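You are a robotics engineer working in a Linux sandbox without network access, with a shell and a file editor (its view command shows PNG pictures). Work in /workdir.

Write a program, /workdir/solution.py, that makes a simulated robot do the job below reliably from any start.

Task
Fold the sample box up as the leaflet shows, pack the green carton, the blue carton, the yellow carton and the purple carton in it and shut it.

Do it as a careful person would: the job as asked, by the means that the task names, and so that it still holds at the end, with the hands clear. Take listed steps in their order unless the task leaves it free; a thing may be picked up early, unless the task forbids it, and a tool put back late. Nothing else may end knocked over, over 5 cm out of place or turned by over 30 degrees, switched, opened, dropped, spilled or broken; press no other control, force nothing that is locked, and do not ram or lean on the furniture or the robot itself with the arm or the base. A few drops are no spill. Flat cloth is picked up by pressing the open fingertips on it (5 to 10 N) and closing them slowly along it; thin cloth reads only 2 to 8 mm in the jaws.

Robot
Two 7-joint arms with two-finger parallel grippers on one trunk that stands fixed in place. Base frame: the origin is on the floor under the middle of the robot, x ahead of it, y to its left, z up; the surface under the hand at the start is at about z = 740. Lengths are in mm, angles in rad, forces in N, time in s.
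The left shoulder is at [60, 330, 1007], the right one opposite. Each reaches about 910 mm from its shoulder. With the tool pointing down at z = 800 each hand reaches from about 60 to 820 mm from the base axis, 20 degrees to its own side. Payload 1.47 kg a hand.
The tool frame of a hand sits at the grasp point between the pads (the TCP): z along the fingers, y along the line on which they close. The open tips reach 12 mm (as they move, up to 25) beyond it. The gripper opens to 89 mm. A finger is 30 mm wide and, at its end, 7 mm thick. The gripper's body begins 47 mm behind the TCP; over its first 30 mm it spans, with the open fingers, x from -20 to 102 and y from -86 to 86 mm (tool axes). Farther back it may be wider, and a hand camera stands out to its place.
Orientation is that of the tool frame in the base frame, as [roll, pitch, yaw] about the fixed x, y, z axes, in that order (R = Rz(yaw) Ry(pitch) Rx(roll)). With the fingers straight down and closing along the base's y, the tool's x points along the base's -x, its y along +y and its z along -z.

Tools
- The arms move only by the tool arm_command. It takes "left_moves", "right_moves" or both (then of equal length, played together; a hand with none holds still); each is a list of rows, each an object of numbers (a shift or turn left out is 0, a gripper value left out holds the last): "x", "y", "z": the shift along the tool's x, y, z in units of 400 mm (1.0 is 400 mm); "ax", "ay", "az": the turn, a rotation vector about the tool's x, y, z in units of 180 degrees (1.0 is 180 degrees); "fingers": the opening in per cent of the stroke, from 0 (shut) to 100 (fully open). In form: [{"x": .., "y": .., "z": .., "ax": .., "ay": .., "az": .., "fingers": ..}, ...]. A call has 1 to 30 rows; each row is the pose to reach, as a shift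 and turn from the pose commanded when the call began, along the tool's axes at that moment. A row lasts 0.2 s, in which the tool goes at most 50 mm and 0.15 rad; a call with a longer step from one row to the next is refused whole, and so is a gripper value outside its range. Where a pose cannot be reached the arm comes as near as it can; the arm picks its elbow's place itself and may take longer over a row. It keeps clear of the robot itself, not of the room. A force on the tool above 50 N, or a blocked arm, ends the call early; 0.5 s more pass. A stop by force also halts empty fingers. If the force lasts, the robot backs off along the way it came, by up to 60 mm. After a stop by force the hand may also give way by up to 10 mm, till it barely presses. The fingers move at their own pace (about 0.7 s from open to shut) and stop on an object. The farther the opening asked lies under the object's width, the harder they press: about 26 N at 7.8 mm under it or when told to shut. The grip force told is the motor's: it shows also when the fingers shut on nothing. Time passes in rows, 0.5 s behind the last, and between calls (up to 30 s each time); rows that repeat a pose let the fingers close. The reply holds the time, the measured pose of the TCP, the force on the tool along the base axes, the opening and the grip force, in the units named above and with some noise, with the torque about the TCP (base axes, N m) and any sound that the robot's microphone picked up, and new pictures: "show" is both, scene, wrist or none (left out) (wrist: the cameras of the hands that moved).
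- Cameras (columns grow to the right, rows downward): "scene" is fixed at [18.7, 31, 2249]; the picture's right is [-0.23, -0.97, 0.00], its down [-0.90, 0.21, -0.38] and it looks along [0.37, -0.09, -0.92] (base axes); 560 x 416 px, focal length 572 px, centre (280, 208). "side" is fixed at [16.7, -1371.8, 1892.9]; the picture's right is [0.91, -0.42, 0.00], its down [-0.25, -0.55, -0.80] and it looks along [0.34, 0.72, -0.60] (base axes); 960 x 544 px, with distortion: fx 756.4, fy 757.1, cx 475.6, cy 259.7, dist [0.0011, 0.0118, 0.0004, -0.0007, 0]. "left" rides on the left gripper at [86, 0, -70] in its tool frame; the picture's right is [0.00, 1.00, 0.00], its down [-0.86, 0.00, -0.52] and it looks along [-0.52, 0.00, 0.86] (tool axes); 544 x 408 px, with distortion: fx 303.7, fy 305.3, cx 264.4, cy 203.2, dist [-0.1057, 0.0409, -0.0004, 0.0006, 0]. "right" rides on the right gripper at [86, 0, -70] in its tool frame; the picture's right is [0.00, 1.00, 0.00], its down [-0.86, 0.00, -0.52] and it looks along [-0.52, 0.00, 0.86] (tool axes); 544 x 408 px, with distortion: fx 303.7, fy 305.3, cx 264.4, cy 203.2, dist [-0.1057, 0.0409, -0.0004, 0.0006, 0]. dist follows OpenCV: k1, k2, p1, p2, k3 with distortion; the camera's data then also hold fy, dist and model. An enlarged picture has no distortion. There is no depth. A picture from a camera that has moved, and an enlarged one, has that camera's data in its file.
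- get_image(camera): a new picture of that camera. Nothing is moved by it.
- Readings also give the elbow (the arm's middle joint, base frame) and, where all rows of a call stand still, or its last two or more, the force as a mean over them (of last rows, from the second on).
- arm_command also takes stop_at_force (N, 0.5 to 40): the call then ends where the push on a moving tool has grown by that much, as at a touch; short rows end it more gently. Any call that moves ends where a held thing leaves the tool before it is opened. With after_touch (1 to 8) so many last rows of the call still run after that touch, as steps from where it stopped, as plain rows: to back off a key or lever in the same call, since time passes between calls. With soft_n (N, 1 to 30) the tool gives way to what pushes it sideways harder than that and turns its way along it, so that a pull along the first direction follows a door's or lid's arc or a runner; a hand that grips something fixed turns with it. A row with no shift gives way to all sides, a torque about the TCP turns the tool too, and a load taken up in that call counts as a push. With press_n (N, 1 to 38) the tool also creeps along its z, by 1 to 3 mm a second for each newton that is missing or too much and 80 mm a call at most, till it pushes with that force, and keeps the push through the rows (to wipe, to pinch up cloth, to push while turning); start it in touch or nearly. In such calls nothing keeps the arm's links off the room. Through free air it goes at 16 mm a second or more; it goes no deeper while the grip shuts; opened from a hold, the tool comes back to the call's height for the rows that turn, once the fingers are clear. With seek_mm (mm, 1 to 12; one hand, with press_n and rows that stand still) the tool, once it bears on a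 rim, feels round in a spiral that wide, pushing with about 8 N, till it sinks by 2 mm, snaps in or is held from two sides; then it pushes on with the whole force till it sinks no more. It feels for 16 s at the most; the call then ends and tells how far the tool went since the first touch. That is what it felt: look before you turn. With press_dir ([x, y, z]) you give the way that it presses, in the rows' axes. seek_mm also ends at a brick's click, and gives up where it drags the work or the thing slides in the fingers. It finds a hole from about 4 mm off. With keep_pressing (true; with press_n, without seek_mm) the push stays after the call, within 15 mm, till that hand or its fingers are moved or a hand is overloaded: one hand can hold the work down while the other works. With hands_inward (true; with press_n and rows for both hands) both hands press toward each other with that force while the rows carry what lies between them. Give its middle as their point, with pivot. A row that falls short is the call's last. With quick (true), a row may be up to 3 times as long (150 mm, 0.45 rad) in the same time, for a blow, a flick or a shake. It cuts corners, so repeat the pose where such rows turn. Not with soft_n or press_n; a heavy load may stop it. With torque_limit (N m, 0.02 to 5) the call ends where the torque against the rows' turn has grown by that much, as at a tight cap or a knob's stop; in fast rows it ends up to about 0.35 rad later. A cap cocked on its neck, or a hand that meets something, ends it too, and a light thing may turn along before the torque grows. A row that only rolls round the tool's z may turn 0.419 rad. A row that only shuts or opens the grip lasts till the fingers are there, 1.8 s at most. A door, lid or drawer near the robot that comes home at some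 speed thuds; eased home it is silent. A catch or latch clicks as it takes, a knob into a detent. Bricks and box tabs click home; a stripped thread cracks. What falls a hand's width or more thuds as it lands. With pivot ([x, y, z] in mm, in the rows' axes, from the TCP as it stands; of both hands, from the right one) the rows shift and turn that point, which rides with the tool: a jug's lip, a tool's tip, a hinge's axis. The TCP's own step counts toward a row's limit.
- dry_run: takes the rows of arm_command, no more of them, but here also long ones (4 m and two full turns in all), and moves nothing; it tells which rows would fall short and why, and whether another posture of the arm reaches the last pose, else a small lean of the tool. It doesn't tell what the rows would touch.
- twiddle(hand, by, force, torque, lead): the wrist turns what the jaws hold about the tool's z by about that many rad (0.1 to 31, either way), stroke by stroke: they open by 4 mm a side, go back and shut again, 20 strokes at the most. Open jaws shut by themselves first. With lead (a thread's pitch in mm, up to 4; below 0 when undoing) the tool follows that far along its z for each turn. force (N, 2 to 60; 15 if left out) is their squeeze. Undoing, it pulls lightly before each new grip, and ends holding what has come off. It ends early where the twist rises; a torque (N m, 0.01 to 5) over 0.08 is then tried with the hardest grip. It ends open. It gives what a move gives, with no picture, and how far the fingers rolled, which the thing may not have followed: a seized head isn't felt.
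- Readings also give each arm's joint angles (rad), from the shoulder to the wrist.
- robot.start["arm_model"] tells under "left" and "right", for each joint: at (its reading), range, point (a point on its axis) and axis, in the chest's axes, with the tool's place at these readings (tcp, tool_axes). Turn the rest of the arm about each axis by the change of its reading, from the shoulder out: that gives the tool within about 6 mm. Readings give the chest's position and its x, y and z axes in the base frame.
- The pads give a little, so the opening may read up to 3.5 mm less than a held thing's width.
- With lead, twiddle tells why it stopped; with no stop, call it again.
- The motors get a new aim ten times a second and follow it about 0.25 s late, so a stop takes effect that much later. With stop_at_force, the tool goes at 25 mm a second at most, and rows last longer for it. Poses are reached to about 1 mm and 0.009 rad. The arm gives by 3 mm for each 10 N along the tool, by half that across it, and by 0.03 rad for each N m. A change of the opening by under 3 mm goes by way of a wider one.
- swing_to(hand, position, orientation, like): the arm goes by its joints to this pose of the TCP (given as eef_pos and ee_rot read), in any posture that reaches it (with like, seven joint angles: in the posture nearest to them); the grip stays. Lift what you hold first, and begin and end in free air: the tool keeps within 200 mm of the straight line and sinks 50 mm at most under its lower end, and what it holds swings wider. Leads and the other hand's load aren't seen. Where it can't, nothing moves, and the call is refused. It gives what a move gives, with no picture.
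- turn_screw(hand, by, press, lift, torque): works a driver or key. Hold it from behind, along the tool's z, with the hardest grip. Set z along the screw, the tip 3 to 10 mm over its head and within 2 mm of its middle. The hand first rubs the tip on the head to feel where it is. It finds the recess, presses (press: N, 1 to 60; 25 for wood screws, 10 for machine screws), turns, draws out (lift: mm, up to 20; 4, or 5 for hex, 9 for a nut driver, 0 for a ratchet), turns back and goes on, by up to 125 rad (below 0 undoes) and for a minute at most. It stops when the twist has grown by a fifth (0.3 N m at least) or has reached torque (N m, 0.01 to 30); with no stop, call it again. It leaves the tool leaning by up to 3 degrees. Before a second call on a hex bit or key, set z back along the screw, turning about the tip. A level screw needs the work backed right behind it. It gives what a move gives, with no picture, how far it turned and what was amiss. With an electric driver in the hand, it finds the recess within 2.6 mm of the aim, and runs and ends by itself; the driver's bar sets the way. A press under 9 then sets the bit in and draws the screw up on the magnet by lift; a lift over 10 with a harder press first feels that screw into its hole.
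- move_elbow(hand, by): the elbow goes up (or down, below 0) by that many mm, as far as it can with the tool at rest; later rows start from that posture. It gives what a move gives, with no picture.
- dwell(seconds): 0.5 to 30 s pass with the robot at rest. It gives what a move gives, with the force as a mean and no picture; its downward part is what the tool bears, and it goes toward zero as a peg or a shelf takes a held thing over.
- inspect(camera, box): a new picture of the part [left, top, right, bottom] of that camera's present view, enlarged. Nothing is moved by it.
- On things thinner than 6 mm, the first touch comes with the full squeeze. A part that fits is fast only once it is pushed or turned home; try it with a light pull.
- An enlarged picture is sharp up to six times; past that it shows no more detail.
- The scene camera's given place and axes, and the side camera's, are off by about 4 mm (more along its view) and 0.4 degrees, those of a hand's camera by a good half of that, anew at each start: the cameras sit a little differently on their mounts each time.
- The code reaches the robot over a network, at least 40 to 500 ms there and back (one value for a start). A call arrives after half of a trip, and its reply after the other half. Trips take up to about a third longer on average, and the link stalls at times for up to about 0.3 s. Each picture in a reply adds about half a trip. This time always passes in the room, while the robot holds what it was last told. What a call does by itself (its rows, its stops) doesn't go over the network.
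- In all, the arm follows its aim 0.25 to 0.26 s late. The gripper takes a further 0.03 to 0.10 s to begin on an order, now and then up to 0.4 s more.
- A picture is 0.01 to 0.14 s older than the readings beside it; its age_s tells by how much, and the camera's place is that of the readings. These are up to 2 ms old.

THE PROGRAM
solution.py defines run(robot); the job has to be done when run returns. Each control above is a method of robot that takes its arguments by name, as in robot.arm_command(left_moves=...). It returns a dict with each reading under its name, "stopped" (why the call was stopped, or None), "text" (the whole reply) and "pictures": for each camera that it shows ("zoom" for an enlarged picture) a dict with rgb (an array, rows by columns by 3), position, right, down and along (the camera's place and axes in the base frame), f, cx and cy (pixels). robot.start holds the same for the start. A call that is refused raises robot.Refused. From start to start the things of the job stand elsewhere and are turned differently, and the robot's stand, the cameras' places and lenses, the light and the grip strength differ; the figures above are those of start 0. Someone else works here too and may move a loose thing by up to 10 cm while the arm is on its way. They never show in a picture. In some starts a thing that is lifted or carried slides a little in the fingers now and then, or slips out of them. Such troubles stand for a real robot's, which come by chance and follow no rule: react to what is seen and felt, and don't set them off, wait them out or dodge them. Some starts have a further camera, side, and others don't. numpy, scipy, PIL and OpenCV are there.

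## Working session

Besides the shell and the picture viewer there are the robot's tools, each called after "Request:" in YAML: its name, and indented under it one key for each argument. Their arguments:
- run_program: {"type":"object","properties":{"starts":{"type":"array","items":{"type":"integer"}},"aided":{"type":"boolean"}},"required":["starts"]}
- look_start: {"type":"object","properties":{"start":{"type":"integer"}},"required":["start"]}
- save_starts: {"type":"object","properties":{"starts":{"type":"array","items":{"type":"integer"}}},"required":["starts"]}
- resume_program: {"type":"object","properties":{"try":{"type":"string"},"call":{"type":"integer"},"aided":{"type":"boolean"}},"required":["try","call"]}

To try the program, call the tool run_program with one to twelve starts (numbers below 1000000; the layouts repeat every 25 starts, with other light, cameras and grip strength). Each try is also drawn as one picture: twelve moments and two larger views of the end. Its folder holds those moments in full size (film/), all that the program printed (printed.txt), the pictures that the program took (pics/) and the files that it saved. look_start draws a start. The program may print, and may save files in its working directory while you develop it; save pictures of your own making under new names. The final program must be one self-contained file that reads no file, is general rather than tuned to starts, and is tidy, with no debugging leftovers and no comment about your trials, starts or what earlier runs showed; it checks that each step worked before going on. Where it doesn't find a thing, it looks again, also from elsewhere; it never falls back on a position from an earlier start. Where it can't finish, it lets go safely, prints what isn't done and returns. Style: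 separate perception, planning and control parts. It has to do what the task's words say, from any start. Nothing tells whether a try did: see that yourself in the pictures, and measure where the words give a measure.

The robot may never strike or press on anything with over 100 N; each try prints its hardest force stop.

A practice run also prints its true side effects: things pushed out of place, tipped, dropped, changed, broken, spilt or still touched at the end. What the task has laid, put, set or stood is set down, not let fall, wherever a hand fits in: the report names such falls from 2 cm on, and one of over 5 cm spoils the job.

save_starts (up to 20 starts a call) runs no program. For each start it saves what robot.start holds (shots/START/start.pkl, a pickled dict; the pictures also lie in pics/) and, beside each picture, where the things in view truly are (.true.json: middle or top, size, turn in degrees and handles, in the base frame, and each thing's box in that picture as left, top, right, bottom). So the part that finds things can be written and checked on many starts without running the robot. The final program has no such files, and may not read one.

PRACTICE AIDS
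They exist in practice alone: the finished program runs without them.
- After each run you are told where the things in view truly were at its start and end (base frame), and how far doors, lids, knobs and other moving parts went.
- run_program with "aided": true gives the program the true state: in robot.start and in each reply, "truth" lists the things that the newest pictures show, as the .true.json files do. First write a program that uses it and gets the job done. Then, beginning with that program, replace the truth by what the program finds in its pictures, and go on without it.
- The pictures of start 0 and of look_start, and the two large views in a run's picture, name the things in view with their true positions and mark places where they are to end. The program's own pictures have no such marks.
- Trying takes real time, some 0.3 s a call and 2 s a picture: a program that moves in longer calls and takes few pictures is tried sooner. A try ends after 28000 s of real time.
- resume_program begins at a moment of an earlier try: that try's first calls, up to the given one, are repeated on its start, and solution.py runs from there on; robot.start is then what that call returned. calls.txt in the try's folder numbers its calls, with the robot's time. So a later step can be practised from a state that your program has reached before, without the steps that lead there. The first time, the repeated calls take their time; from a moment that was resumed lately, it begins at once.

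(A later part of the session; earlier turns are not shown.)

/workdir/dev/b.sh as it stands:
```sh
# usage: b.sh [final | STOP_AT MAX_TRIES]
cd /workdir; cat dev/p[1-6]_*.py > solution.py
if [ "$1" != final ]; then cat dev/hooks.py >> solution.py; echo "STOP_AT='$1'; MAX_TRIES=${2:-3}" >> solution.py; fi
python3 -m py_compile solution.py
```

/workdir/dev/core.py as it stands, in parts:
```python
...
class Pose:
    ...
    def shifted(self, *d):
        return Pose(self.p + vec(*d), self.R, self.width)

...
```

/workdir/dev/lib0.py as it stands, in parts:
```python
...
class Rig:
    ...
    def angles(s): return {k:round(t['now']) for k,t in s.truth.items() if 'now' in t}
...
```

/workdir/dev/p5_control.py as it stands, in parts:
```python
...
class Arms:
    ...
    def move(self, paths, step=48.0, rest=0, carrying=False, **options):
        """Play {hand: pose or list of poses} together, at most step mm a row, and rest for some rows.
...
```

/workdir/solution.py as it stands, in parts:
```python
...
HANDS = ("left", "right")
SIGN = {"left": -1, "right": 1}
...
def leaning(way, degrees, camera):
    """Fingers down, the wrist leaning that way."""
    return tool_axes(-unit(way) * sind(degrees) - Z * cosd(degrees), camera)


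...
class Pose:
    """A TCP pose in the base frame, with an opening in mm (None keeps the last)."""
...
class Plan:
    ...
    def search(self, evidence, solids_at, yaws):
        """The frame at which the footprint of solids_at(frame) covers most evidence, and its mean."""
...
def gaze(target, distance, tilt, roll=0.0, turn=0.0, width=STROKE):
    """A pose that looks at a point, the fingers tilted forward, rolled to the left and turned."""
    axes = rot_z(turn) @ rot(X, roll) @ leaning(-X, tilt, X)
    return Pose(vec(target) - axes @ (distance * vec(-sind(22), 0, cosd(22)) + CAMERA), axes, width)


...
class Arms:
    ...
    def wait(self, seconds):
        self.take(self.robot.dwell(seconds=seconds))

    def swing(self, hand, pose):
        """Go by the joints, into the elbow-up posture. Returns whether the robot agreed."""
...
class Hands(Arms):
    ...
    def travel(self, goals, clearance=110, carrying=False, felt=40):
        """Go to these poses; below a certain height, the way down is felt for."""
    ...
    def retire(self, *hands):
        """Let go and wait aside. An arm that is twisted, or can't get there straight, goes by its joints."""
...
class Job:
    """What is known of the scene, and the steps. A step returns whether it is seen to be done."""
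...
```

View /tmp/s.png

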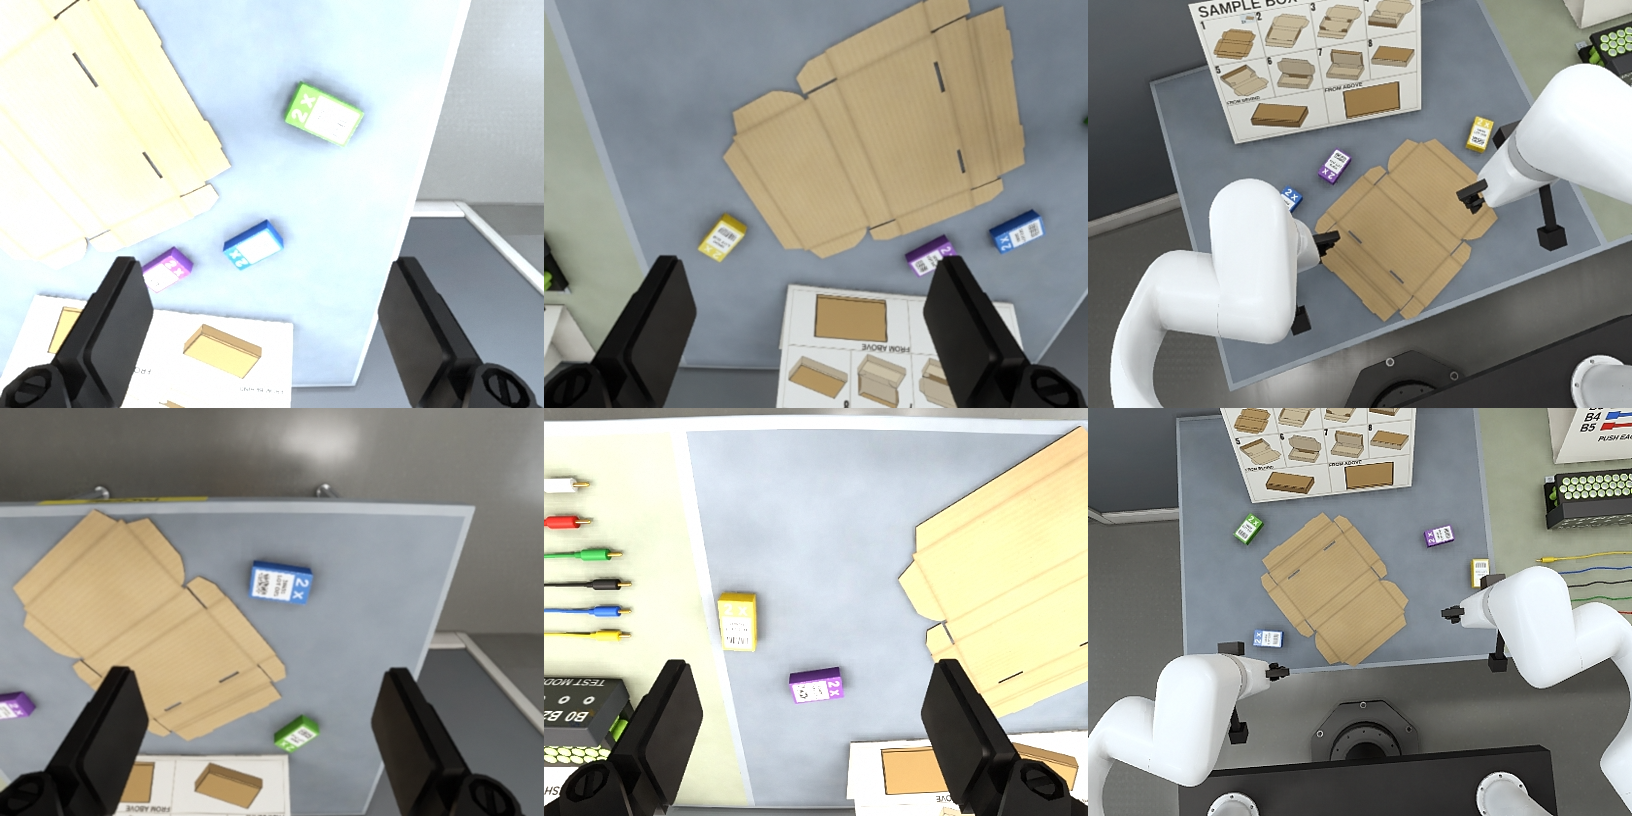

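```bash
cd /workdir; mkdir -p dev/old76; cp dev/p[1-6]_*.py dev/old76/; cp solution.py dev/old76/final_075.py; cat > dev/t_expo.py <<'E'
from PIL import Image
import glob, re, numpy as np
d={}
for f in glob.glob('/workdir/shots/*/pics/*.png')+glob.glob('/workdir/runs/*/pics/000_*.png'):
    s=int(re.search(r'(?:shots/|start)(\d+)',f).group(1)); c=re.search(r'(left|right|scene|side)',f.split('/')[-1]).group(1)
    if (s,c) in d: continue
    a=np.asarray(Image.open(f).convert('RGB')).astype(float)[::3,::3]
    d[s,c]=(a.mean(),(a[...,1:].min(2)>248).mean())
for cams in (('left','right'),('scene',),('side',)):
    v=sorted((round(m),round(b,2),s,c) for (s,c),(m,b) in d.items() if c in cams)
    print(cams,len(v),'pct',np.percentile([x[0] for x in v],[1,5,25,50,75,95,99]))
    print(' low',[(a,s,c) for a,b,s,c in v[:6]]); print(' high',[(a,float(b),s,c) for a,b,s,c in v[-10:]])
E
python3 dev/t_expo.py; cat dev/hooks.py; cat dev/rx.py; cat dev/lib.py; cat dev/lg.sh
```

```text
('left', 'right') 258 pct [105.85 118.   130.   137.   145.   162.   178.29]
 low [(94, 240, 'left'), (97, 5, 'right'), (103, 274, 'left'), (108, 102, 'left'), (109, 24, 'left'), (112, 233, 'right')]
 high [(163, 0.04, 8, 'right'), (164, 0.05, 206, 'left'), (166, 0.06, 228, 'left'), (171, 0.04, 315, 'right'), (172, 0.05, 218, 'right'), (172, 0.09, 14, 'right'), (177, 0.07, 254, 'left'), (180, 0.08, 248, 'right'), (195, 0.07, 105, 'right'), (209, 0.36, 317, 'left')]
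('scene',) 129 pct [119.56 123.   131.   137.   145.   156.6  171.88]
 low [(119, 249, 'scene'), (119, 274, 'scene'), (121, 238, 'scene'), (121, 265, 'scene'), (123, 239, 'scene'), (123, 267, 'scene')]
 high [(155, 0.06, 252, 'scene'), (155, 0.1, 251, 'scene'), (156, 0.12, 213, 'scene'), (157, 0.16, 241, 'scene'), (160, 0.1, 216, 'scene'), (160, 0.11, 14, 'scene'), (163, 0.15, 16, 'scene'), (169, 0.09, 212, 'scene'), (173, 0.14, 236, 'scene'), (214, 0.46, 225, 'scene')]
('side',) 129 pct [112.68 121.   130.   139.   148.   163.   169.  ]
 low [(104, 244, 'side'), (111, 220, 'side'), (117, 235, 'side'), (118, 208, 'side'), (118, 262, 'side'), (119, 249, 'side')]
 high [(160, 0.12, 260, 'side'), (162, 0.24, 226, 'side'), (163, 0.11, 14, 'side'), (163, 0.11, 273, 'side'), (164, 0.04, 271, 'side'), (165, 0.06, 255, 'side'), (167, 0.07, 111, 'side'), (169, 0.08, 236, 'side'), (169, 0.19, 5, 'side'), (174, 0.2, 264, 'side')]


# ---- dev hooks ----
import sys, pickle, time, traceback
np.set_printoptions(precision=1, suppress=True, linewidth=220)
_LOG = open('log.txt', 'w', buffering=1); _REC = []; _S = {'n': 0, 'truth': {}, 'fresh': set(), 't': 0, 'job': None}
def log(*a): print('%4d %5.0f' % (_S['n'], _S['t']), *a, file=_LOG)
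_TN = {'front': 'front wall', 'top': 'wall top', 'inner': 'inner wall', 'back': 'back wall', 'flap': 'lid flap', 'left wing': 'left lid wing', 'right wing': 'right lid wing'}
def _ab(k): return {'lid': 'lid', 'flap': 'fl', 'front': 'fw', 'top': 'wt', 'inner': 'iw', 'back': 'bw'}.get(k) or ''.join(w[0] for w in k.split())
def _tbox():
    T = _S['truth']
    if 'sample box' not in T: return None
    t = T['sample box']; c = vec(*t['centre'][:2]); y0 = t['yaw']
    P = [((0, 0), c)] if 'sample box' in _S['fresh'] else []
    pts = (('left side', (-106.5, 0)), ('right side', (106.5, 0)), ('front wall', (0, -59)), ('back wall', (0, 59)))
    if t['tilt'] > 8: P = []; pts = (('lid', (0, 94.1)), ('lid flap', (0, 202.1)))
    P += [(p, vec(*T[k]['pivot'][:2])) for k, p in pts if k in _S['fresh']]
    if not P: return None
    f = lambda v: np.r_[np.concatenate([rot_z(v[2])[:2, :2] @ vec(p) + v[:2] - q for p, q in P]), v[2] - y0]
    return Frame(*least_squares(f, [c[0], c[1], y0]).x)
class _Proxy:
    def __init__(s, r): s.r = r; s.start = r.start; s.Refused = r.Refused
    def __getattr__(s, name):
        def call(**k):
            _S['n'] += 1
            st = [f.name for f in traceback.extract_stack()[:-1] if f.name not in ('move', '<lambda>', 'attempt', 'run', '_attempt', '_run', '<listcomp>', '<module>') and f.filename == __file_name__]
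            try: r = getattr(s.r, name)(**k)
            except s.Refused as e: log('REFUSED', name, e); raise
            _S['t'] = r.get('time_s', _S['t'])
            if r.get('truth'):
                new = {t['name'].replace('sample box ', ''): t for t in r['truth']}; _S['truth'].update(new); _S['fresh'] = set(new)
            j = _S['job']
            if name != 'get_image' and j:
                j.hands.reading.update(r); B = j.box or Frame(0, 0, 0); out = []
                for h in HANDS:
                    mv = h + '_moves' in k or k.get('hand') == h
                    if mv: out.append('%s tip %s F %s w %.1f g %.0f q %s' % (h[0].upper(), B.from_base(j.hands.fingertip(h)), j.hands.force(h) @ B.R, j.hands.width(h), r[h + '_grip_force'], vec(*r[h + '_joint angles'])[[1, 2, 6]]))
                    elif h in j.hands.holds or np.linalg.norm(j.hands.force(h)) > 3: out.append('(%s F %s)' % (h[0], j.hands.force(h) @ B.R))
                log('  .', '/'.join(st[-2:]), name if name != 'arm_command' else '', ' '.join(out))
            for l in r['text'].split('\n'):
                if not l.startswith(('time_s', 'left_', 'right_', 'chest', 'left joints', 'right joints')) and 'times; it has' not in l and 'stops so far' not in l and l.strip() and l.strip() != 'taken': log('  !', l[:220])
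            return r
        return call
__file_name__ = _Proxy.__init__.__code__.co_filename
_vi = View.__init__
def _view(s, camera, picture, mount, hidden):
    _vi(s, camera, picture, mount, hidden); s.n = _S['n']
    _REC.append(('view', s.n, camera, mount.copy(), [h.astype(np.float32) for h in hidden], {k: dict(_S['truth'][k]) for k in _S['fresh']}))
View.__init__ = _view
_bs = BoxSighting.__init__
def _sight(s, views, frame, folds, loose, parts=PANELS):
    _bs(s, views, frame, folds, loose, parts); T = _tbox()
    err = '?' if T is None else vec(*T.from_base(s.frame.to_base((0, 47 if len(parts) > 5 else 150, 0)))[:2] - (0, 47 if len(parts) > 5 else 150), wrap(s.frame.yaw - T.yaw))
    a = []
    for k in PANELS:
        t = _S['truth'].get(_TN.get(k, k)) if _TN.get(k, k) in _S['fresh'] else None
        e = s.folds.get(k, 0)
        if k in loose or (t and 'now' in t and abs(t['now'] - e) > 4): a.append('%s=%.0f/%s' % (_ab(k), e, '%.0f' % t['now'] if t else '?'))
    log('SEE', 'ok' if s.sure else 'UNSURE', 'at %.0f %.0f %.1f' % (s.frame.x, s.frame.y, s.frame.yaw), 'moved', s.fit.values[:3], 'err', err, 'n %d sh %.2f st %.3f db %.2f' % (s.fit.support, s.fit.share, s.stray, s.fit.doubt[:2].max()), ' '.join(a))
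    _REC.append(('box', [v.n for v in views], (frame.x, frame.y, frame.yaw), dict(folds), dict(loose), list(parts), T and (T.x, T.y, T.yaw)))
BoxSighting.__init__ = _sight
def _cerr(name, c):
    t = _S['truth'].get(name + ' carton')
    return None if not c else ('%.0f %.0f %.0f' % (c.x, c.y, c.yaw), t and vec(c.x - t['centre'][0], c.y - t['centre'][1], wrap(c.yaw - t['yaw'], 180)), t and (t['centre'][2], t['tilt']))
_fc = find_carton
def find_carton(views, name, bench, known):
    c = _fc(views, name, bench, known); log('FIND', name, _cerr(name, c)); return c
_cs = carton_shows
def carton_shows(view, name, frame):
    r = _cs(view, name, frame); log('SHOWS', name, r, _cerr(name, frame)); _REC.append(('shows', view.n, name, (frame.x, frame.y, frame.yaw))); return r
_pk = Hands.pick
def _pick(s, grip, carton, floor):
    name = [n for n, c in _S['job'].cartons.items() if c is carton][0]; log('PICK', name, grip.hand, grip.span, _cerr(name, carton)); return _pk(s, grip, carton, floor)
Hands.pick = _pick
_af = Bench.account_for
def _acc(s, solids):
    _af(s, solids)
    if solids: log('BENCH front %.1f left %.0f right %.0f back %.0f' % (s.front, s.left, s.right, s.back))
Bench.account_for = _acc
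_at = Job.attempt
def _attempt(s, step, tries=8):
    _S['job'] = s; name = getattr(step, 'func', step).__name__ + ' ' + ' '.join(a if isinstance(a, str) else a[-1] for a in getattr(step, 'args', ()))
    if name.strip() == STOP_AT: raise Trouble('dev stop')
    def wrapped(count):
        log('STEP', name, count); s.box and s.bench and None not in s.cartons.values() and _dump(s)
        if count: print('retry', name, count, 't', _S['t'])
        try: r = step(count)
        except Trouble as e: log('SETBACK', e); print(' setback', e); raise
        if not r: log('NOT DONE', name)
        return r
    return _at(s, wrapped, min(tries, MAX_TRIES))
Job.attempt = _attempt
_run0 = run
def run(robot):
    try: _run0(_Proxy(robot))
    except Exception: log(traceback.format_exc()); print(traceback.format_exc()[-600:])
    finally: pickle.dump(_REC, open('rec.pkl', 'wb'))
import zlib, base64
def _dump(j):
    fr = lambda f: f and (f.x, f.y, f.yaw); b = j.bench
    d = dict(box=fr(j.box), folds=j.folds, cartons={k: fr(c) for k, c in j.cartons.items()}, packed=j.packed,
             holds={h: (fr(o.box), o.at, o.axes, o.load) for h, o in j.hands.holds.items()}, aim={h: (a.p, a.R, a.width) for h, a in j.hands.aim.items()},
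             bench=b and {k: v for k, v in b.__dict__.items() if k != 'plan'})
    _REC.append(('state', _S['n'], base64.b64encode(zlib.compress(pickle.dumps(d))).decode()))
def _restore(j, blob):
    d = pickle.loads(zlib.decompress(base64.b64decode(blob))); j.box = Frame(*d['box']); j.folds = d['folds']; j.packed = d['packed']
    j.cartons = {k: Frame(*c) for k, c in d['cartons'].items()}
    for h, (b, at, axes, load) in d['holds'].items():
        j.hands.holds[h] = Hold(Frame(*b), at, axes); j.hands.holds[h].load = load; j.hands.aim[h] = Pose(*d['aim'][h])
    j.bench = Bench.__new__(Bench); j.bench.__dict__.update(d['bench']); j.bench.plan = Plan((160, -700), (1000, 700), 2.0)
def angles(job, cams=('right',), keys=('front', 'top', 'inner')):
    for c in cams: job.hands.take(job.hands.robot.get_image(camera=c)); fresh = _S['fresh']
    T = _tbox(); log('ANG', ' '.join('%s=%s' % (_ab(k), '%.1f' % _S['truth'][_TN.get(k, k)]['now'] if _TN.get(k, k) in fresh else '?') for k in keys), T and 'box %.1f %.1f %.1f' % (T.x, T.y, T.yaw))
_bx = box_shows
def box_shows(view, frame, folds, cartons):
    mask = view.silhouette(box_solids(frame, folds).values()) > view.silhouette(cartons)
    log('GLANCE mat %.0f card %.0f ratio %.3f' % (view.mat[mask].sum(), view.card[mask].sum(), view.mat[mask].sum() / (1 + view.card[mask].sum())))
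    _REC.append(('glance', view.n, (frame.x, frame.y, frame.yaw), dict(folds), cartons))
    return _bx(view, frame, folds, cartons)
# rx.py run call code.py : solution.py = parts + hooks + state of that run at that call + experiment(job)
import sys,pickle,re,glob,os,base64,zlib,numpy as np
run,call,code=sys.argv[1],int(sys.argv[2]),open(sys.argv[3]).read()
os.system("sh /workdir/dev/b.sh '' 3")
rec=pickle.load(open(f'/workdir/runs/{run}/rec.pkl','rb'))
mounts={r[2]:r[3].tolist() for r in rec if r[0]=='view' and r[1]<=call+30}
st=[r[2] for r in rec if r[0]=='state' and r[1]<=call]
start=pickle.load(open('/workdir/shots/%d/start.pkl'%(int(run.split('start')[1])%25),'rb'))
am={k:(start[k] if isinstance(start[k],dict) else np.array(start[k]).tolist()) for k in ('arm_model','chest position','chest axes')}
s=open('/workdir/solution.py').read()+f'''
_AM={am!r}; _MOUNTS={mounts!r}; _STATE={(st[-1] if st else None)!r}
{code}
def run(robot):
    p=_Proxy(robot); p.start={{**_AM,**robot.start}}; _S['n']={call}
    job=Job(p); _S['job']=job; job.mounts={{h:vec(*m) for h,m in _MOUNTS.items()}}
    if _STATE: _restore(job,_STATE)
    try: experiment(job,job.hands)
    except Exception: log(traceback.format_exc()); print(traceback.format_exc()[-600:])
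    finally: pickle.dump(_REC, open('rec.pkl', 'wb'))
'''
open('/workdir/solution.py','w').write(s); compile(s,'s','exec')
import sys,json,glob,time,pickle
for f in sorted(glob.glob('/workdir/dev/p[1-6]_*.py')): exec(compile(open(f).read(),f,'exec'))
sys.path.insert(0,'/workdir/dev'); from util import load
np.set_printoptions(precision=1,suppress=True,linewidth=200)
def run_views(run):
    rec=pickle.load(open(f'/workdir/runs/{run}/rec.pkl','rb')); V={}; T={}
    fs=[f for f in sorted(glob.glob(f'/workdir/runs/{run}/pics/*.png')) if '/000_' not in f and ('left' in f[-10:] or 'right' in f[-10:])]
    calls=[int(l.split()[0]) for l in open(f'/workdir/runs/{run}/calls.txt') if l.strip().endswith('get_image')]
    for r in rec:
        if r[0]=='view':
            _,n,cam,mount,hidden,truth=r; V[n]=(fs[calls.index(n)],cam,mount,hidden); T[n]=truth
    return rec,V,T
def mk(v): return View(v[1],load(v[0]),v[2],[h.astype(float) for h in v[3]])
# usage: lg.sh run 'from' 'to'   prints a part of the log, shortened
awk -v a="$2" -v b="${3:-zzzz}" '$0~a{p=1} p&&$0~b&&!($0~a){exit} p' /workdir/runs/$1/log.txt | sed 's/ q \[[^]]*\]//g; s/ n [0-9]* sh/ sh/; s/ st 0.0[0-9]* db.....//; s/; the commanded pose.*//; s/  */ /g; s/\[ /[/g' | cut -c1-${W:-190}
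```

Request:
save_starts:
  starts: [400,401,402,403,404,405,406,407,408,409,410,411,412,413,414,415,416,417,418,419]

```text
shots/400: start.pkl, pics/000_scene.true.json, pics/000_right.true.json, pics/000_left.true.json, pics/000_side.true.json
shots/401: start.pkl, pics/000_scene.true.json, pics/000_right.true.json, pics/000_left.true.json, pics/000_side.true.json
shots/402: start.pkl, pics/000_scene.true.json, pics/000_right.true.json, pics/000_left.true.json, pics/000_side.true.json
shots/403: start.pkl, pics/000_scene.true.json, pics/000_right.true.json, pics/000_left.true.json, pics/000_side.true.json
shots/404: start.pkl, pics/000_scene.true.json, pics/000_right.true.json, pics/000_left.true.json, pics/000_side.true.json
shots/405: start.pkl, pics/000_scene.true.json, pics/000_right.true.json, pics/000_left.true.json, pics/000_side.true.json
shots/406: start.pkl, pics/000_scene.true.json, pics/000_right.true.json, pics/000_left.true.json, pics/000_side.true.json
shots/407: start.pkl, pics/000_scene.true.json, pics/000_right.true.json, pics/000_left.true.json, pics/000_side.true.json
shots/408: start.pkl, pics/000_scene.true.json, pics/000_right.true.json, pics/000_left.true.json, pics/000_side.true.json
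shots/409: start.pkl, pics/000_scene.true.json, pics/000_right.true.json, pics/000_left.true.json, pics/000_side.true.json
shots/410: start.pkl, pics/000_scene.true.json, pics/000_right.true.json, pics/000_left.true.json, pics/000_side.true.json
shots/411: start.pkl, pics/000_scene.true.json, pics/000_right.true.json, pics/000_left.true.json, pics/000_side.true.json
shots/412: start.pkl, pics/000_scene.true.json, pics/000_right.true.json, pics/000_left.true.json, pics/000_side.true.json
shots/413: start.pkl, pics/000_scene.true.json, pics/000_right.true.json, pics/000_left.true.json, pics/000_side.true.json
shots/414: start.pkl, pics/000_scene.true.json, pics/000_right.true.json, pics/000_left.true.json, pics/000_side.true.json
shots/415: start.pkl, pics/000_scene.true.json, pics/000_right.true.json, pics/000_left.true.json, pics/000_side.true.json
shots/416: start.pkl, pics/000_scene.true.json, pics/000_right.true.json, pics/000_left.true.json, pics/000_side.true.json
shots/417: start.pkl, pics/000_scene.true.json, pics/000_right.true.json, pics/000_left.true.json, pics/000_side.true.json
shots/418: start.pkl, pics/000_scene.true.json, pics/000_right.true.json, pics/000_left.true.json, pics/000_side.true.json
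shots/419: start.pkl, pics/000_scene.true.json, pics/000_right.true.json, pics/000_left.true.json, pics/000_side.true.json
```

```bash
cd /workdir; sh dev/b.sh final; cat >> solution.py <<'E'

def run(robot):
    job=Job(robot); h=job.hands
    for hand in HANDS*2:
        h.swing(hand, Pose((380, -330 * SIGN[hand], 1100), leaning(-X, 17, X)))
    h.retire("right")
    h.travel({"left": gaze((500,-100,740),360,18,-15)},175)
    robot.get_image(camera="left")
    robot.inspect(camera="left",box=[100,50,440,300])
    robot.inspect(camera="left",box=[200,100,340,200])
    h.travel({"left": gaze((500,-100,740),260,18,-15)},100)
    robot.get_image(camera="left")
    h.wait(10)
    robot.get_image(camera="left")
    robot.inspect(camera="scene",box=[200,120,440,330])
E
```

```text
(no output)
```

Request:
run_program:
  starts: [317]
  aided: true

```text
start 317: the program ran to its end; ended at 29 s after 14 calls; force stops 0; side effects: none; picture: runs/077_start317/film.png
truly, at the start (base frame, mm): sample box middle [469.0, -56.0, 742.0], turned -154.0 degrees; green carton middle [437.0, 207.0, 750.0], turned 157.0 degrees; sample box inside top [469.0, -58.0, 743.0], turned -154.0 degrees; blue carton middle [610.0, 133.0, 750.0], turned -146.0 degrees; yellow carton middle [620.0, -317.0, 750.0], turned -130.0 degrees; purple carton middle [656.0, 7.0, 750.0], turned 36.0 degrees; sample box inner wall middle [416.0, 49.0, 742.0], turned to 0.0 degrees (shut 90.0, open 0.0); sample box wall top middle [425.0, 31.0, 742.0], turned to 0.0 degrees (shut 90.0, open 0.0); sample box left front ear middle [546.0, 67.0, 742.0], turned to -0.0 degrees (shut 90.0, open 0.0); sample box front wall middle [435.0, 12.0, 742.0], turned to -0.0 degrees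 (shut 90.0, open 0.0); sample box right back ear middle [391.0, -179.0, 742.0], turned to 0.0 degrees (shut 90.0, open 0.0); sample box right lid wing middle [432.0, -242.0, 742.0], turned to 0.0 degrees (shut 90.0, open 0.0); sample box back wall middle [503.0, -125.0, 742.0], turned to -0.0 degrees (shut 90.0, open 0.0); sample box right side middle [357.0, -111.0, 742.0], turned to -0.0 degrees (shut 90.0, open 0.0); sample box lid middle [534.0, -189.0, 742.0], turned to 0.0 degrees (shut 90.0, open 0.0); sample box left side middle [580.0, -2.0, 742.0], turned to -0.0 degrees (shut 90.0, open 0.0)
truly, at the end (base frame, mm): sample box middle [469.0, -56.0, 742.0], turned -154.0 degrees; green carton middle [437.0, 207.0, 750.0], turned 157.0 degrees; sample box inside top [469.0, -58.0, 743.0], turned -154.0 degrees; blue carton middle [610.0, 133.0, 750.0], turned -146.0 degrees; yellow carton middle [620.0, -317.0, 750.0], turned -130.0 degrees; purple carton middle [656.0, 7.0, 750.0], turned 36.0 degrees; sample box front wall middle [435.0, 12.0, 742.0], turned to -0.0 degrees (shut 90.0, open 0.0); sample box back wall middle [503.0, -125.0, 742.0], turned to -0.0 degrees (shut 90.0, open 0.0); sample box wall top middle [425.0, 31.0, 742.0], turned to 0.0 degrees (shut 90.0, open 0.0); sample box inner wall middle [416.0, 49.0, 742.0], turned to 0.0 degrees (shut 90.0, open 0.0); sample box right side middle [357.0, -111.0, 742.0], turned to -0.0 degrees (shut 90.0, open 0.0); sample box left side middle [580.0, -2.0, 742.0], turned to -0.0 degrees (shut 90.0, open 0.0); sample box right front ear middle [323.0, -42.0, 742.0], turned to -0.0 degrees (shut 90.0, open 0.0); sample box right back ear middle [391.0, -179.0, 742.0], turned to 0.0 degrees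 (shut 90.0, open 0.0); sample box left front ear middle [546.0, 67.0, 742.0], turned to -0.0 degrees (shut 90.0, open 0.0); sample box lid middle [534.0, -189.0, 742.0], turned to 0.0 degrees (shut 90.0, open 0.0)
truly, parts that move: sample box inner wall turns from 90 (shut) to 0 (open) degrees: 0 at the start, 0 to 0 on the way, 0 at the end; sample box wall top turns from 90 (shut) to 0 (open) degrees: 0 at the start, 0 to 0 on the way, 0 at the end; sample box left front ear turns from 90 (shut) to 0 (open) degrees: -0 at the start, -0 to -0 on the way, -0 at the end; sample box front wall turns from 90 (shut) to 0 (open) degrees: -0 at the start, -0 to -0 on the way, -0 at the end; sample box right back ear turns from 90 (shut) to 0 (open) degrees: 0 at the start, 0 to 0 on the way, 0 at the end; sample box right lid wing turns from 90 (shut) to 0 (open) degrees: 0 at the start, 0 to 0 on the way, 0 at the end; sample box back wall turns from 90 (shut) to 0 (open) degrees: -0 at the start, -0 to -0 on the way, -0 at the end; sample box right side turns from 90 (shut) to 0 (open) degrees: -0 at the start, -0 to -0 on the way, -0 at the end
```

```bash
cd /workdir; sh dev/b.sh '' 8; python3 - <<'E'
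from PIL import Image
import glob
f=[x for x in sorted(glob.glob('runs/076_start317/pics/*.png')) if '/000_' not in x]
W=Image.new('RGB',(408*3,306*2))
for i,x in enumerate(f): W.paste(Image.open(x).resize((408,306)),(408*(i%3),306*(i//3)))
W.save('/tmp/s.png')
E
```

```text
(no output)
```

View /tmp/s.png

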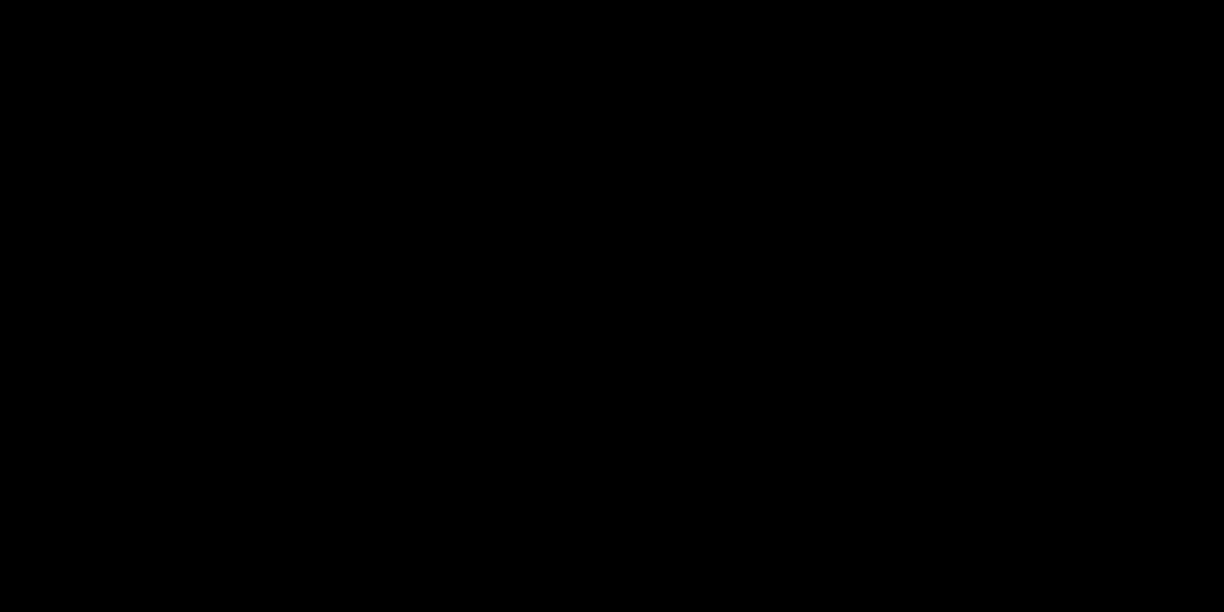

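Request:
run_program:
  starts: [318,323]
  aided: true

```text
start 318: the program ran to its end; ended at 778 s after 365 calls; force stops 0; side effects: none; picture: runs/078_start318/film.png
truly, at the start (base frame, mm): sample box middle [596.0, -17.0, 742.0], turned 156.0 degrees; green carton middle [435.0, 176.0, 750.0], turned -142.0 degrees; sample box inside top [596.0, -19.0, 743.0], turned 156.0 degrees; blue carton middle [686.0, 222.0, 750.0], turned -162.0 degrees; yellow carton middle [435.0, -269.0, 750.0], turned 127.0 degrees; purple carton middle [534.0, -332.0, 750.0], turned 180.0 degrees; sample box inner wall middle [645.0, 90.0, 742.0], turned to 0.0 degrees (shut 90.0, open 0.0); sample box right front ear middle [515.0, 104.0, 742.0], turned to -0.0 degrees (shut 90.0, open 0.0); sample box wall top middle [636.0, 72.0, 742.0], turned to 0.0 degrees (shut 90.0, open 0.0); sample box front wall middle [628.0, 53.0, 742.0], turned to -0.0 degrees (shut 90.0, open 0.0); sample box right side middle [483.0, 34.0, 742.0], turned to -0.0 degrees (shut 90.0, open 0.0); sample box right lid wing middle [430.0, -108.0, 742.0], turned to 0.0 degrees (shut 90.0, open 0.0); sample box left front ear middle [741.0, 2.0, 742.0], turned to -0.0 degrees (shut 90.0, open 0.0); sample box right back ear middle [452.0, -36.0, 742.0], turned to 0.0 degrees (shut 90.0, open 0.0); sample box lid flap middle [508.0, -214.0, 742.0], turned to -0.0 degrees (shut 90.0, open 0.0); sample box lid middle [535.0, -153.0, 742.0], turned to 0.0 degrees (shut 90.0, open 0.0)
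truly, at the end (base frame, mm): sample box middle [437.0, -18.0, 741.0], turned -92.0 degrees; green carton middle [466.0, 28.0, 753.0], turned 178.0 degrees; sample box inside top [439.0, -18.0, 743.0], turned -92.0 degrees; blue carton middle [417.0, 28.0, 753.0], turned 178.0 degrees; yellow carton middle [464.0, -69.0, 753.0], turned -2.0 degrees; purple carton middle [414.0, -65.0, 753.0], turned 178.0 degrees; sample box right side middle [433.0, -124.0, 759.0], turned to 89.9 degrees (shut 90.0, open 0.0); sample box right lid wing middle [438.0, -118.0, 765.0], turned to 99.5 degrees (shut 90.0, open 0.0); sample box right back ear middle [489.0, -106.0, 759.0], turned to 90.3 degrees (shut 90.0, open 0.0); sample box left side middle [441.0, 88.0, 759.0], turned to 90.1 degrees (shut 90.0, open 0.0); sample box left lid wing middle [446.0, 81.0, 765.0], turned to 100.6 degrees (shut 90.0, open 0.0); sample box right front ear middle [378.0, -101.0, 759.0], turned to 89.4 degrees (shut 90.0, open 0.0); sample box left back ear middle [496.0, 66.0, 759.0], turned to 89.2 degrees (shut 90.0, open 0.0); green plug middle [477.0, -582.0, 746.0], turned 177.0 degrees; black plug middle [514.0, -582.0, 746.0], turned 177.0 degrees; sample box left front ear middle [384.0, 69.0, 759.0], turned to 89.4 degrees (shut 90.0, open 0.0)
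truly, parts that move: sample box inner wall turns from 90 (shut) to 0 (open) degrees: 0 at the start, -0.3 to 111.6 on the way, 91.4 at the end; sample box right front ear turns from 90 (shut) to 0 (open) degrees: -0 at the start, -75 to 170.5 on the way, 89.4 at the end; sample box wall top turns from 90 (shut) to 0 (open) degrees: 0 at the start, -0.3 to 98.4 on the way, 87.4 at the end; sample box front wall turns from 90 (shut) to 0 (open) degrees: -0 at the start, -0 to 91.9 on the way, 89.1 at the end; sample box right side turns from 90 (shut) to 0 (open) degrees: -0 at the start, -0 to 159.2 on the way, 89.9 at the end; sample box right lid wing turns from 90 (shut) to 0 (open) degrees: 0 at the start, 0 to 168.8 on the way, 99.5 at the end; sample box left front ear turns from 90 (shut) to 0 (open) degrees: -0 at the start, -76.4 to 172 on the way, 89.4 at the end; sample box right back ear turns from 90 (shut) to 0 (open) degrees: 0 at the start, -75 to 171.5 on the way, 90.3 at the end
 setback the carton is not in the fingers
retry pack blue 1 t 586.5
 setback stopped in row 9 (left hand): the held thing left the tool; the commanded pose is now the measured one
retry pack blue 2 t 613.7
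The box is folded, packed and shut.

start 323: the program ran to its end; ended at 750 s after 357 calls; force stops 0; side effects: none; picture: runs/078_start323/film.png
truly, at the start (base frame, mm): sample box middle [597.0, 49.0, 742.0], turned 76.0 degrees; green carton middle [606.0, 242.0, 750.0], turned -95.0 degrees; sample box inside top [596.0, 50.0, 743.0], turned 76.0 degrees; blue carton middle [465.0, 304.0, 750.0], turned -130.0 degrees; yellow carton middle [448.0, -344.0, 750.0], turned -95.0 degrees; purple carton middle [609.0, -181.0, 750.0], turned 75.0 degrees; sample box left side middle [567.0, -71.0, 742.0], turned to -0.0 degrees (shut 90.0, open 0.0); sample box left back ear middle [494.0, -52.0, 742.0], turned to 0.0 degrees (shut 90.0, open 0.0); sample box left front ear middle [642.0, -89.0, 742.0], turned to -0.0 degrees (shut 90.0, open 0.0); sample box left lid wing middle [424.0, -25.0, 742.0], turned to 0.0 degrees (shut 90.0, open 0.0); sample box right lid wing middle [479.0, 197.0, 742.0], turned to 0.0 degrees (shut 90.0, open 0.0); sample box lid flap middle [388.0, 102.0, 742.0], turned to -0.0 degrees (shut 90.0, open 0.0); sample box lid middle [454.0, 85.0, 742.0], turned to 0.0 degrees (shut 90.0, open 0.0); sample box right back ear middle [554.0, 188.0, 742.0], turned to 0.0 degrees (shut 90.0, open 0.0); sample box back wall middle [523.0, 68.0, 742.0], turned to -0.0 degrees (shut 90.0, open 0.0); sample box front wall middle [672.0, 31.0, 742.0], turned to -0.0 degrees (shut 90.0, open 0.0)
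truly, at the end (base frame, mm): sample box middle [405.0, -18.0, 741.0], turned -93.0 degrees; green carton middle [437.0, 27.0, 753.0], turned 177.0 degrees; sample box inside top [407.0, -18.0, 743.0], turned -93.0 degrees; blue carton middle [387.0, 29.0, 753.0], turned 177.0 degrees; yellow carton middle [428.0, -67.0, 753.0], turned 177.0 degrees; purple carton middle [381.0, -65.0, 753.0], turned -3.0 degrees; black plug middle [464.0, -532.0, 746.0], turned 177.0 degrees; sample box right lid wing middle [404.0, -118.0, 769.0], turned to 99.6 degrees (shut 90.0, open 0.0); sample box right side middle [400.0, -124.0, 759.0], turned to 91.0 degrees (shut 90.0, open 0.0); green plug middle [427.0, -532.0, 746.0], turned 177.0 degrees; sample box right back ear middle [456.0, -106.0, 758.0], turned to 90.8 degrees (shut 90.0, open 0.0); blue plug middle [501.0, -544.0, 746.0], turned 177.0 degrees; yellow plug middle [538.0, -556.0, 746.0], turned 177.0 degrees; sample box left lid wing middle [415.0, 82.0, 769.0], turned to 100.9 degrees (shut 90.0, open 0.0); sample box left side middle [411.0, 89.0, 759.0], turned to 90.7 degrees (shut 90.0, open 0.0); red plug middle [390.0, -556.0, 746.0], turned 177.0 degrees
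truly, parts that move: sample box left side turns from 90 (shut) to 0 (open) degrees: -0 at the start, -0.1 to 159.7 on the way, 90.7 at the end; sample box left back ear turns from 90 (shut) to 0 (open) degrees: 0 at the start, -76.5 to 172 on the way, 89.2 at the end; sample box left front ear turns from 90 (shut) to 0 (open) degrees: -0 at the start, -76.5 to 171.9 on the way, 89.4 at the end; sample box left lid wing turns from 90 (shut) to 0 (open) degrees: 0 at the start, 0 to 171.2 on the way, 100.9 at the end; sample box right lid wing turns from 90 (shut) to 0 (open) degrees: 0 at the start, 0 to 169 on the way, 99.6 at the end; sample box lid flap turns from 90 (shut) to 0 (open) degrees: -0 at the start, -10 to 117.5 on the way, 87.9 at the end; sample box lid turns from 90 (shut) to 0 (open) degrees: 0 at the start, -0.2 to 91.6 on the way, 89.2 at the end; sample box right back ear turns from 90 (shut) to 0 (open) degrees: 0 at the start, -74.9 to 171.8 on the way, 90.8 at the end
 setback stopped in row 4 (right hand): the held thing left the tool; the commanded pose is now the measured one
retry lay_out  1 t 59.9
The box is folded, packed and shut.
```

```bash
cd /workdir; python3 - <<'E'
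from PIL import Image
import glob
f=[x for x in sorted(glob.glob('runs/077_start317/pics/*.png')) if '/000_' not in x]
W=Image.new('RGB',(408*3,306*2))
for i,x in enumerate(f): W.paste(Image.open(x).resize((408,306)),(408*(i%3),306*(i//3)))
W.save('/tmp/s.png')
E
for s in 323 318; do W=170 sh dev/lg.sh 078_start$s 'shut/tuck' | grep -v retire; echo; done; for r in runs/074_*; do echo $r $(grep SEE $r/log.txt | tail -1 | grep -o 'bw=.*'); done
```

```text
 340 715 . shut/tuck R tip [21.3 -43. 66.3] F [0.1 -0.7 0.8] w 37.5 g 0
 341 718 . shut/tuck L tip [32.4 77.9 14.7] F [0.9 7.9 0.4] w 0.3 g 22 R tip [21.2 -26.4 61.9] F [-1.3 -7.5 5.5] w 40.1 g 6
 342 719 . shut/tuck L tip [32.4 77.7 14.8] F [-0.2 6.7 1.2] w 0.3 g 22 R tip [21. -22.5 61.6] F [0.1 -6.6 3.6] w 40.1 g 5
 343 721 . shut/tuck (l F [0.2 5.9 -0.2]) R tip [21.1 -24.3 47.8] F [-0.2 -6.4 2.6] w 39.8 g 4
 344 722 . shut/tuck L tip [32.3 76.3 14.9] F [-0.6 7.1 0.4] w 0.3 g 22 R tip [21. -23.2 47.2] F [1.2 -8.6 6.3] w 42.0 g 14
 345 724 . shut/tuck L tip [34.4 75.4 15. ] F [0. 2.1 -0.4] w 0.3 g 22 R tip [21.4 -35.7 44.8] F [0.3 -1.1 1.2] w 38.5 g 0
 345 724 ! stopped in row 5 (right hand): the held thing left the tool
 346 725 . shut/tuck L tip [34.5 75.5 15. ] F [1.5 2.6 1.6] w 0.3 g 22 R tip [21.1 -34.6 44.5] F [-1. -1.4 3.1] w 38.5 g 0
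 347 726 . shut/tuck L tip [34.4 74.4 14.8] F [0.2 2.1 1.9] w 0.3 g 22 R tip [21.5 -37. 42.7] F [0.2 -1.1 1.1] w 38.0 g 0
 348 727 . shut/tuck L tip [34.2 73.8 13.1] F [0.5 -0.2 -0.2] w 0.3 g 22 R tip [20.9 -38. 42.9] F [0.4 -0.2 1.6] w 38.0 g 0
 349 732 . tuck/wait dwell 
 350 734 . shut/tuck R tip [22.4 -38.1 67.3] F [-0. 0.3 -0.3] w 37.8 g 0
 351 737 . shut/tuck L tip [-196. 74.7 164.4] F [-0.3 -0.3 -0.3] w 0.3 g 23
 353 743 . sight/travel R tip [181.3 4.6 179.6] F [0.2 -0.3 -0.7] w 89.0 g 0
 354 743 SEE ok at 406 -19 -93.1 moved [-0.8 -0.1 -0.7] err [1.4 0.7 -0.1] sh 0.95 bw=85/86 lid=91/89 fl=48/88

 348 742 . shut/tuck R tip [22.9 -42.9 67.6] F [-0. 0.4 0.3] w 37.6 g 0
 349 744 . shut/tuck L tip [34.6 77. 13.7] F [-0.5 5.6 0.2] w 0.0 g 22 R tip [21.2 -27.5 59.3] F [1.6 -7.1 1.4] w 38.9 g 4
 350 746 . shut/tuck L tip [34.2 77.5 13.7] F [-0.6 6.6 -0.4] w 0.0 g 22 R tip [21.4 -22.8 60. ] F [0.5 -7.6 3.4] w 38.9 g 4
 351 747 . shut/tuck (l F [-0.4 5.7 -0.7]) R tip [21.6 -24.5 46.8] F [-0.7 -6.2 1.3] w 38.9 g 3
 352 749 . shut/tuck L tip [34.1 77.1 13.8] F [-0.6 6.7 -0.1] w 0.0 g 22 R tip [21.3 -23.2 47. ] F [1.9 -6.3 6.7] w 40.2 g 7
 353 751 . shut/tuck L tip [36.9 74. 13.6] F [-0.6 0.4 -0.5] w 0.0 g 22 R tip [21.7 -34.1 43.8] F [-0.5 1. 0.5] w 37.2 g 1
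 353 751 ! stopped in row 5 (right hand): the held thing left the tool
 354 752 . shut/tuck L tip [33.7 74.8 15. ] F [1.3 0.9 -0.5] w 0.0 g 22 R tip [22. -35.1 44.7] F [-1.1 0.4 1.2] w 37.2 g 0
 355 753 . shut/tuck L tip [33.6 74.5 14.7] F [0.2 0.6 0.1] w 0.0 g 23 R tip [21. -38.7 44.9] F [0.8 0.9 2.1] w 37.2 g 0
 356 754 . shut/tuck L tip [33.7 74.7 14.9] F [0.8 1.1 0.2] w 0.0 g 22 R tip [21.3 -39.6 43.6] F [-1. -0.4 2.4] w 37.2 g 0
 357 759 . tuck/wait dwell 
 358 761 . shut/tuck R tip [22.3 -38.3 67.2] F [0.7 0.4 -0.4] w 37.2 g 0
 359 764 . shut/tuck L tip [-195.9 74.3 162.9] F [0.1 -0.4 -0.3] w 0.0 g 23
 361 771 . sight/travel R tip [180.9 -6.9 180.2] F [0.1 -0.7 0.1] w 88.8 g 0
 362 771 SEE ok at 437 -17 268.0 moved [-1.9 1.9 -0.3] err [-0.5 0.4 0.1] sh 0.92 wt=92/87 iw=86/91 bw=86/86 lid=94/93 fl=50/86

runs/074_start105 bw=86/86 lid=91/94 fl=48/85
runs/074_start18 bw=86/86 lid=91/94 fl=48/85 rw=96/100
runs/074_start212 bw=87/86 lid=92/94 fl=49/85 rw=96/102
runs/074_start213 bw=85/86 lid=95/94 fl=49/85 rw=96/102
runs/074_start214 bw=83/86 lid=96/93 fl=48/86 rw=96/102
runs/074_start216 bw=85/86 lid=94/94 fl=50/85 rw=96/102
runs/074_start219 bw=86/86 lid=91/94 fl=49/85
runs/074_start220 bw=84/86 lid=95/92 fl=49/86 rw=96/100
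runs/074_start221 bw=87/86 lid=92/94 fl=46/85 rw=96/102
runs/074_start222 bw=86/86 lid=94/94 fl=49/85
runs/074_start224 bw=86/86 lid=91/94 fl=48/85 rw=96/101
runs/074_start242 bw=85/86 lid=94/94 fl=49/85 rw=96/101
```

View /tmp/s.png

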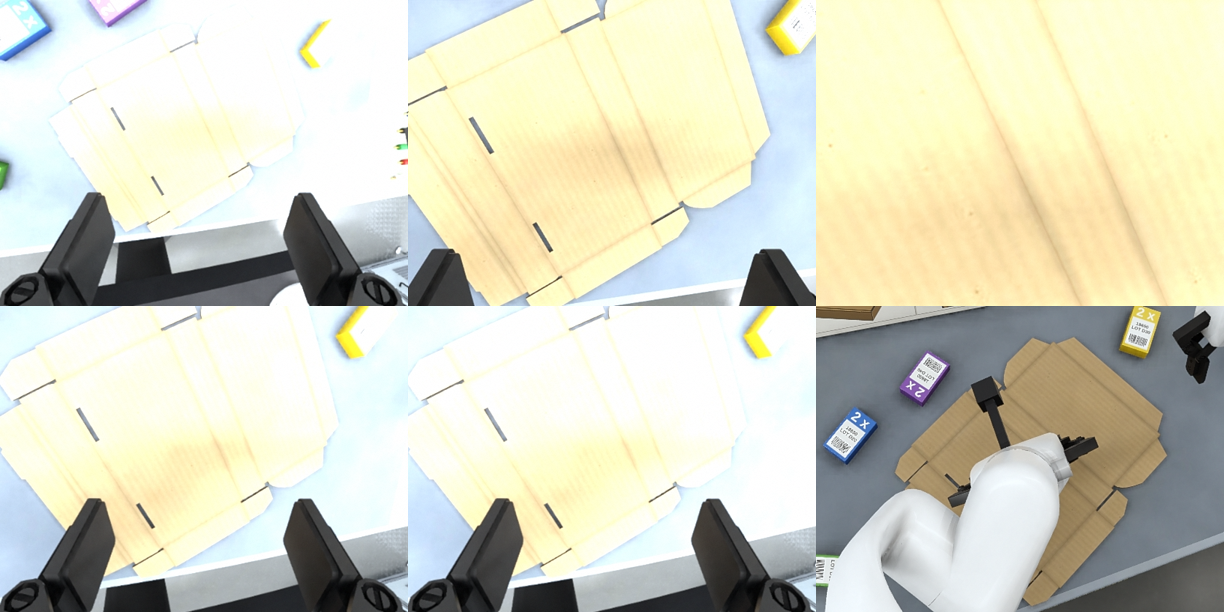

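```bash
cd /workdir; grep -n "SEE\|STEP shut" runs/078_start323/log.txt | tail -4 | cut -c1-200; for s in 323 318; do grep "hold/bear" runs/078_start$s/log.txt | cut -c1-110; done; cat > dev/x_lid.py <<'E'
def experiment(job,h):
    K=('back','lid','flap','inner','front')
    A=lambda: angles(job,('scene','right'),K)
    A()
    base=h.aim['right']
    for dz in (0,2,4,6):
        h.move({'right':base.shifted(0,0,-dz)},step=3,rest=2); A()
        h.wait(4)
        h.move({'right':base.shifted(0,0,20)},step=5,rest=2); h.wait(3); A()
E
python3 dev/rx.py 078_start323 348 dev/x_lid.py
```

```text
353: 320   669 SEE ok at 406 -20 -92.1 moved [-0.2 -1.   0.2] err [ 2.  -0.8 -0. ] n 223 sh 0.88 st 0.024 db 0.19 bw=7/11 lid=17/?
361: 328   682 SEE ok at 407 -19 -92.4 moved [ 0.4  1.1 -0.2] err [ 1.3 -0.3 -0.3] n 194 sh 0.87 st 0.025 db 0.22 bw=6/11 lid=13/14
366: 328   682 STEP shut  0
393: 354   743 SEE ok at 406 -19 -93.1 moved [-0.8 -0.1 -0.7] err [ 1.4  0.7 -0.1] n 271 sh 0.95 st 0.031 db 0.17 bw=85/86 lid=91/89 fl=48/88
 102   191   . hold/bear  L tip [-35.2   0.7   3.2] F [-0.9 -4.7 25.1] w 0.0 g 20 q [0.4 0.6 0.1]
 119   236   . hold/bear  R tip [34.8  0.3  3.1] F [ 2.3 -2.2 24.6] w 0.2 g 19 q [ 0.2  0.1 -0.3]
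 150   310   . hold/bear  L tip [-34.5  20.7   3.3] F [-1.5 -1.9 24.4] w 0.0 g 23 q [0.4 0.6 0.1]
 197   413   . hold/bear  L tip [-28.3 -21.8   5.3] F [-5.7 -5.8 33.1] w 0.0 g 22 q [0.3 0.4 2.1]
 220   465   . hold/bear  L tip [-50.9 136.9   5.7] F [ 0.1 -1.8 12.1] w 0.0 g 22 q [0.6 0.3 2. ]
 240   514   . hold/bear  (l F [-2.4 -4.3 29.3]) R tip [ 51.4 136.9   5.4] F [ 1.4 -5.8 30.1] w 0.2 g 22 q [-0
  70   146   . hold/bear  L tip [-34.5   0.5   3. ] F [ 0.5 -3.7 26.1] w 0.1 g 23 q [ 0.4 -0.2 -0.3]
  87   191   . hold/bear  R tip [35.   1.   3.2] F [ 2.5 -2.2 22.8] w 0.0 g 23 q [0.4 0.7 0.1]
 118   268   . hold/bear  L tip [-34.2  19.7   3.2] F [-2.2 -2.9 23.6] w 0.3 g 23 q [ 0.4 -0.3 -0.3]
 166   375   . hold/bear  L tip [-30.6 -20.7   5.6] F [-5.  -4.5 30.3] w 0.3 g 22 q [ 0.4 -0.5  1.7]
 189   430   . hold/bear  L tip [-50.8 138.2   5.8] F [ 0.4 -2.2 11.3] w 0.3 g 22 q [ 0.7 -0.5  1.5]
 209   481   . hold/bear  (l F [-1.5 -3.5 28. ]) R tip [ 51.9 137.8   5.2] F [ 0.1 -1.9 27.5] w 0.0 g 22 q [-0
```

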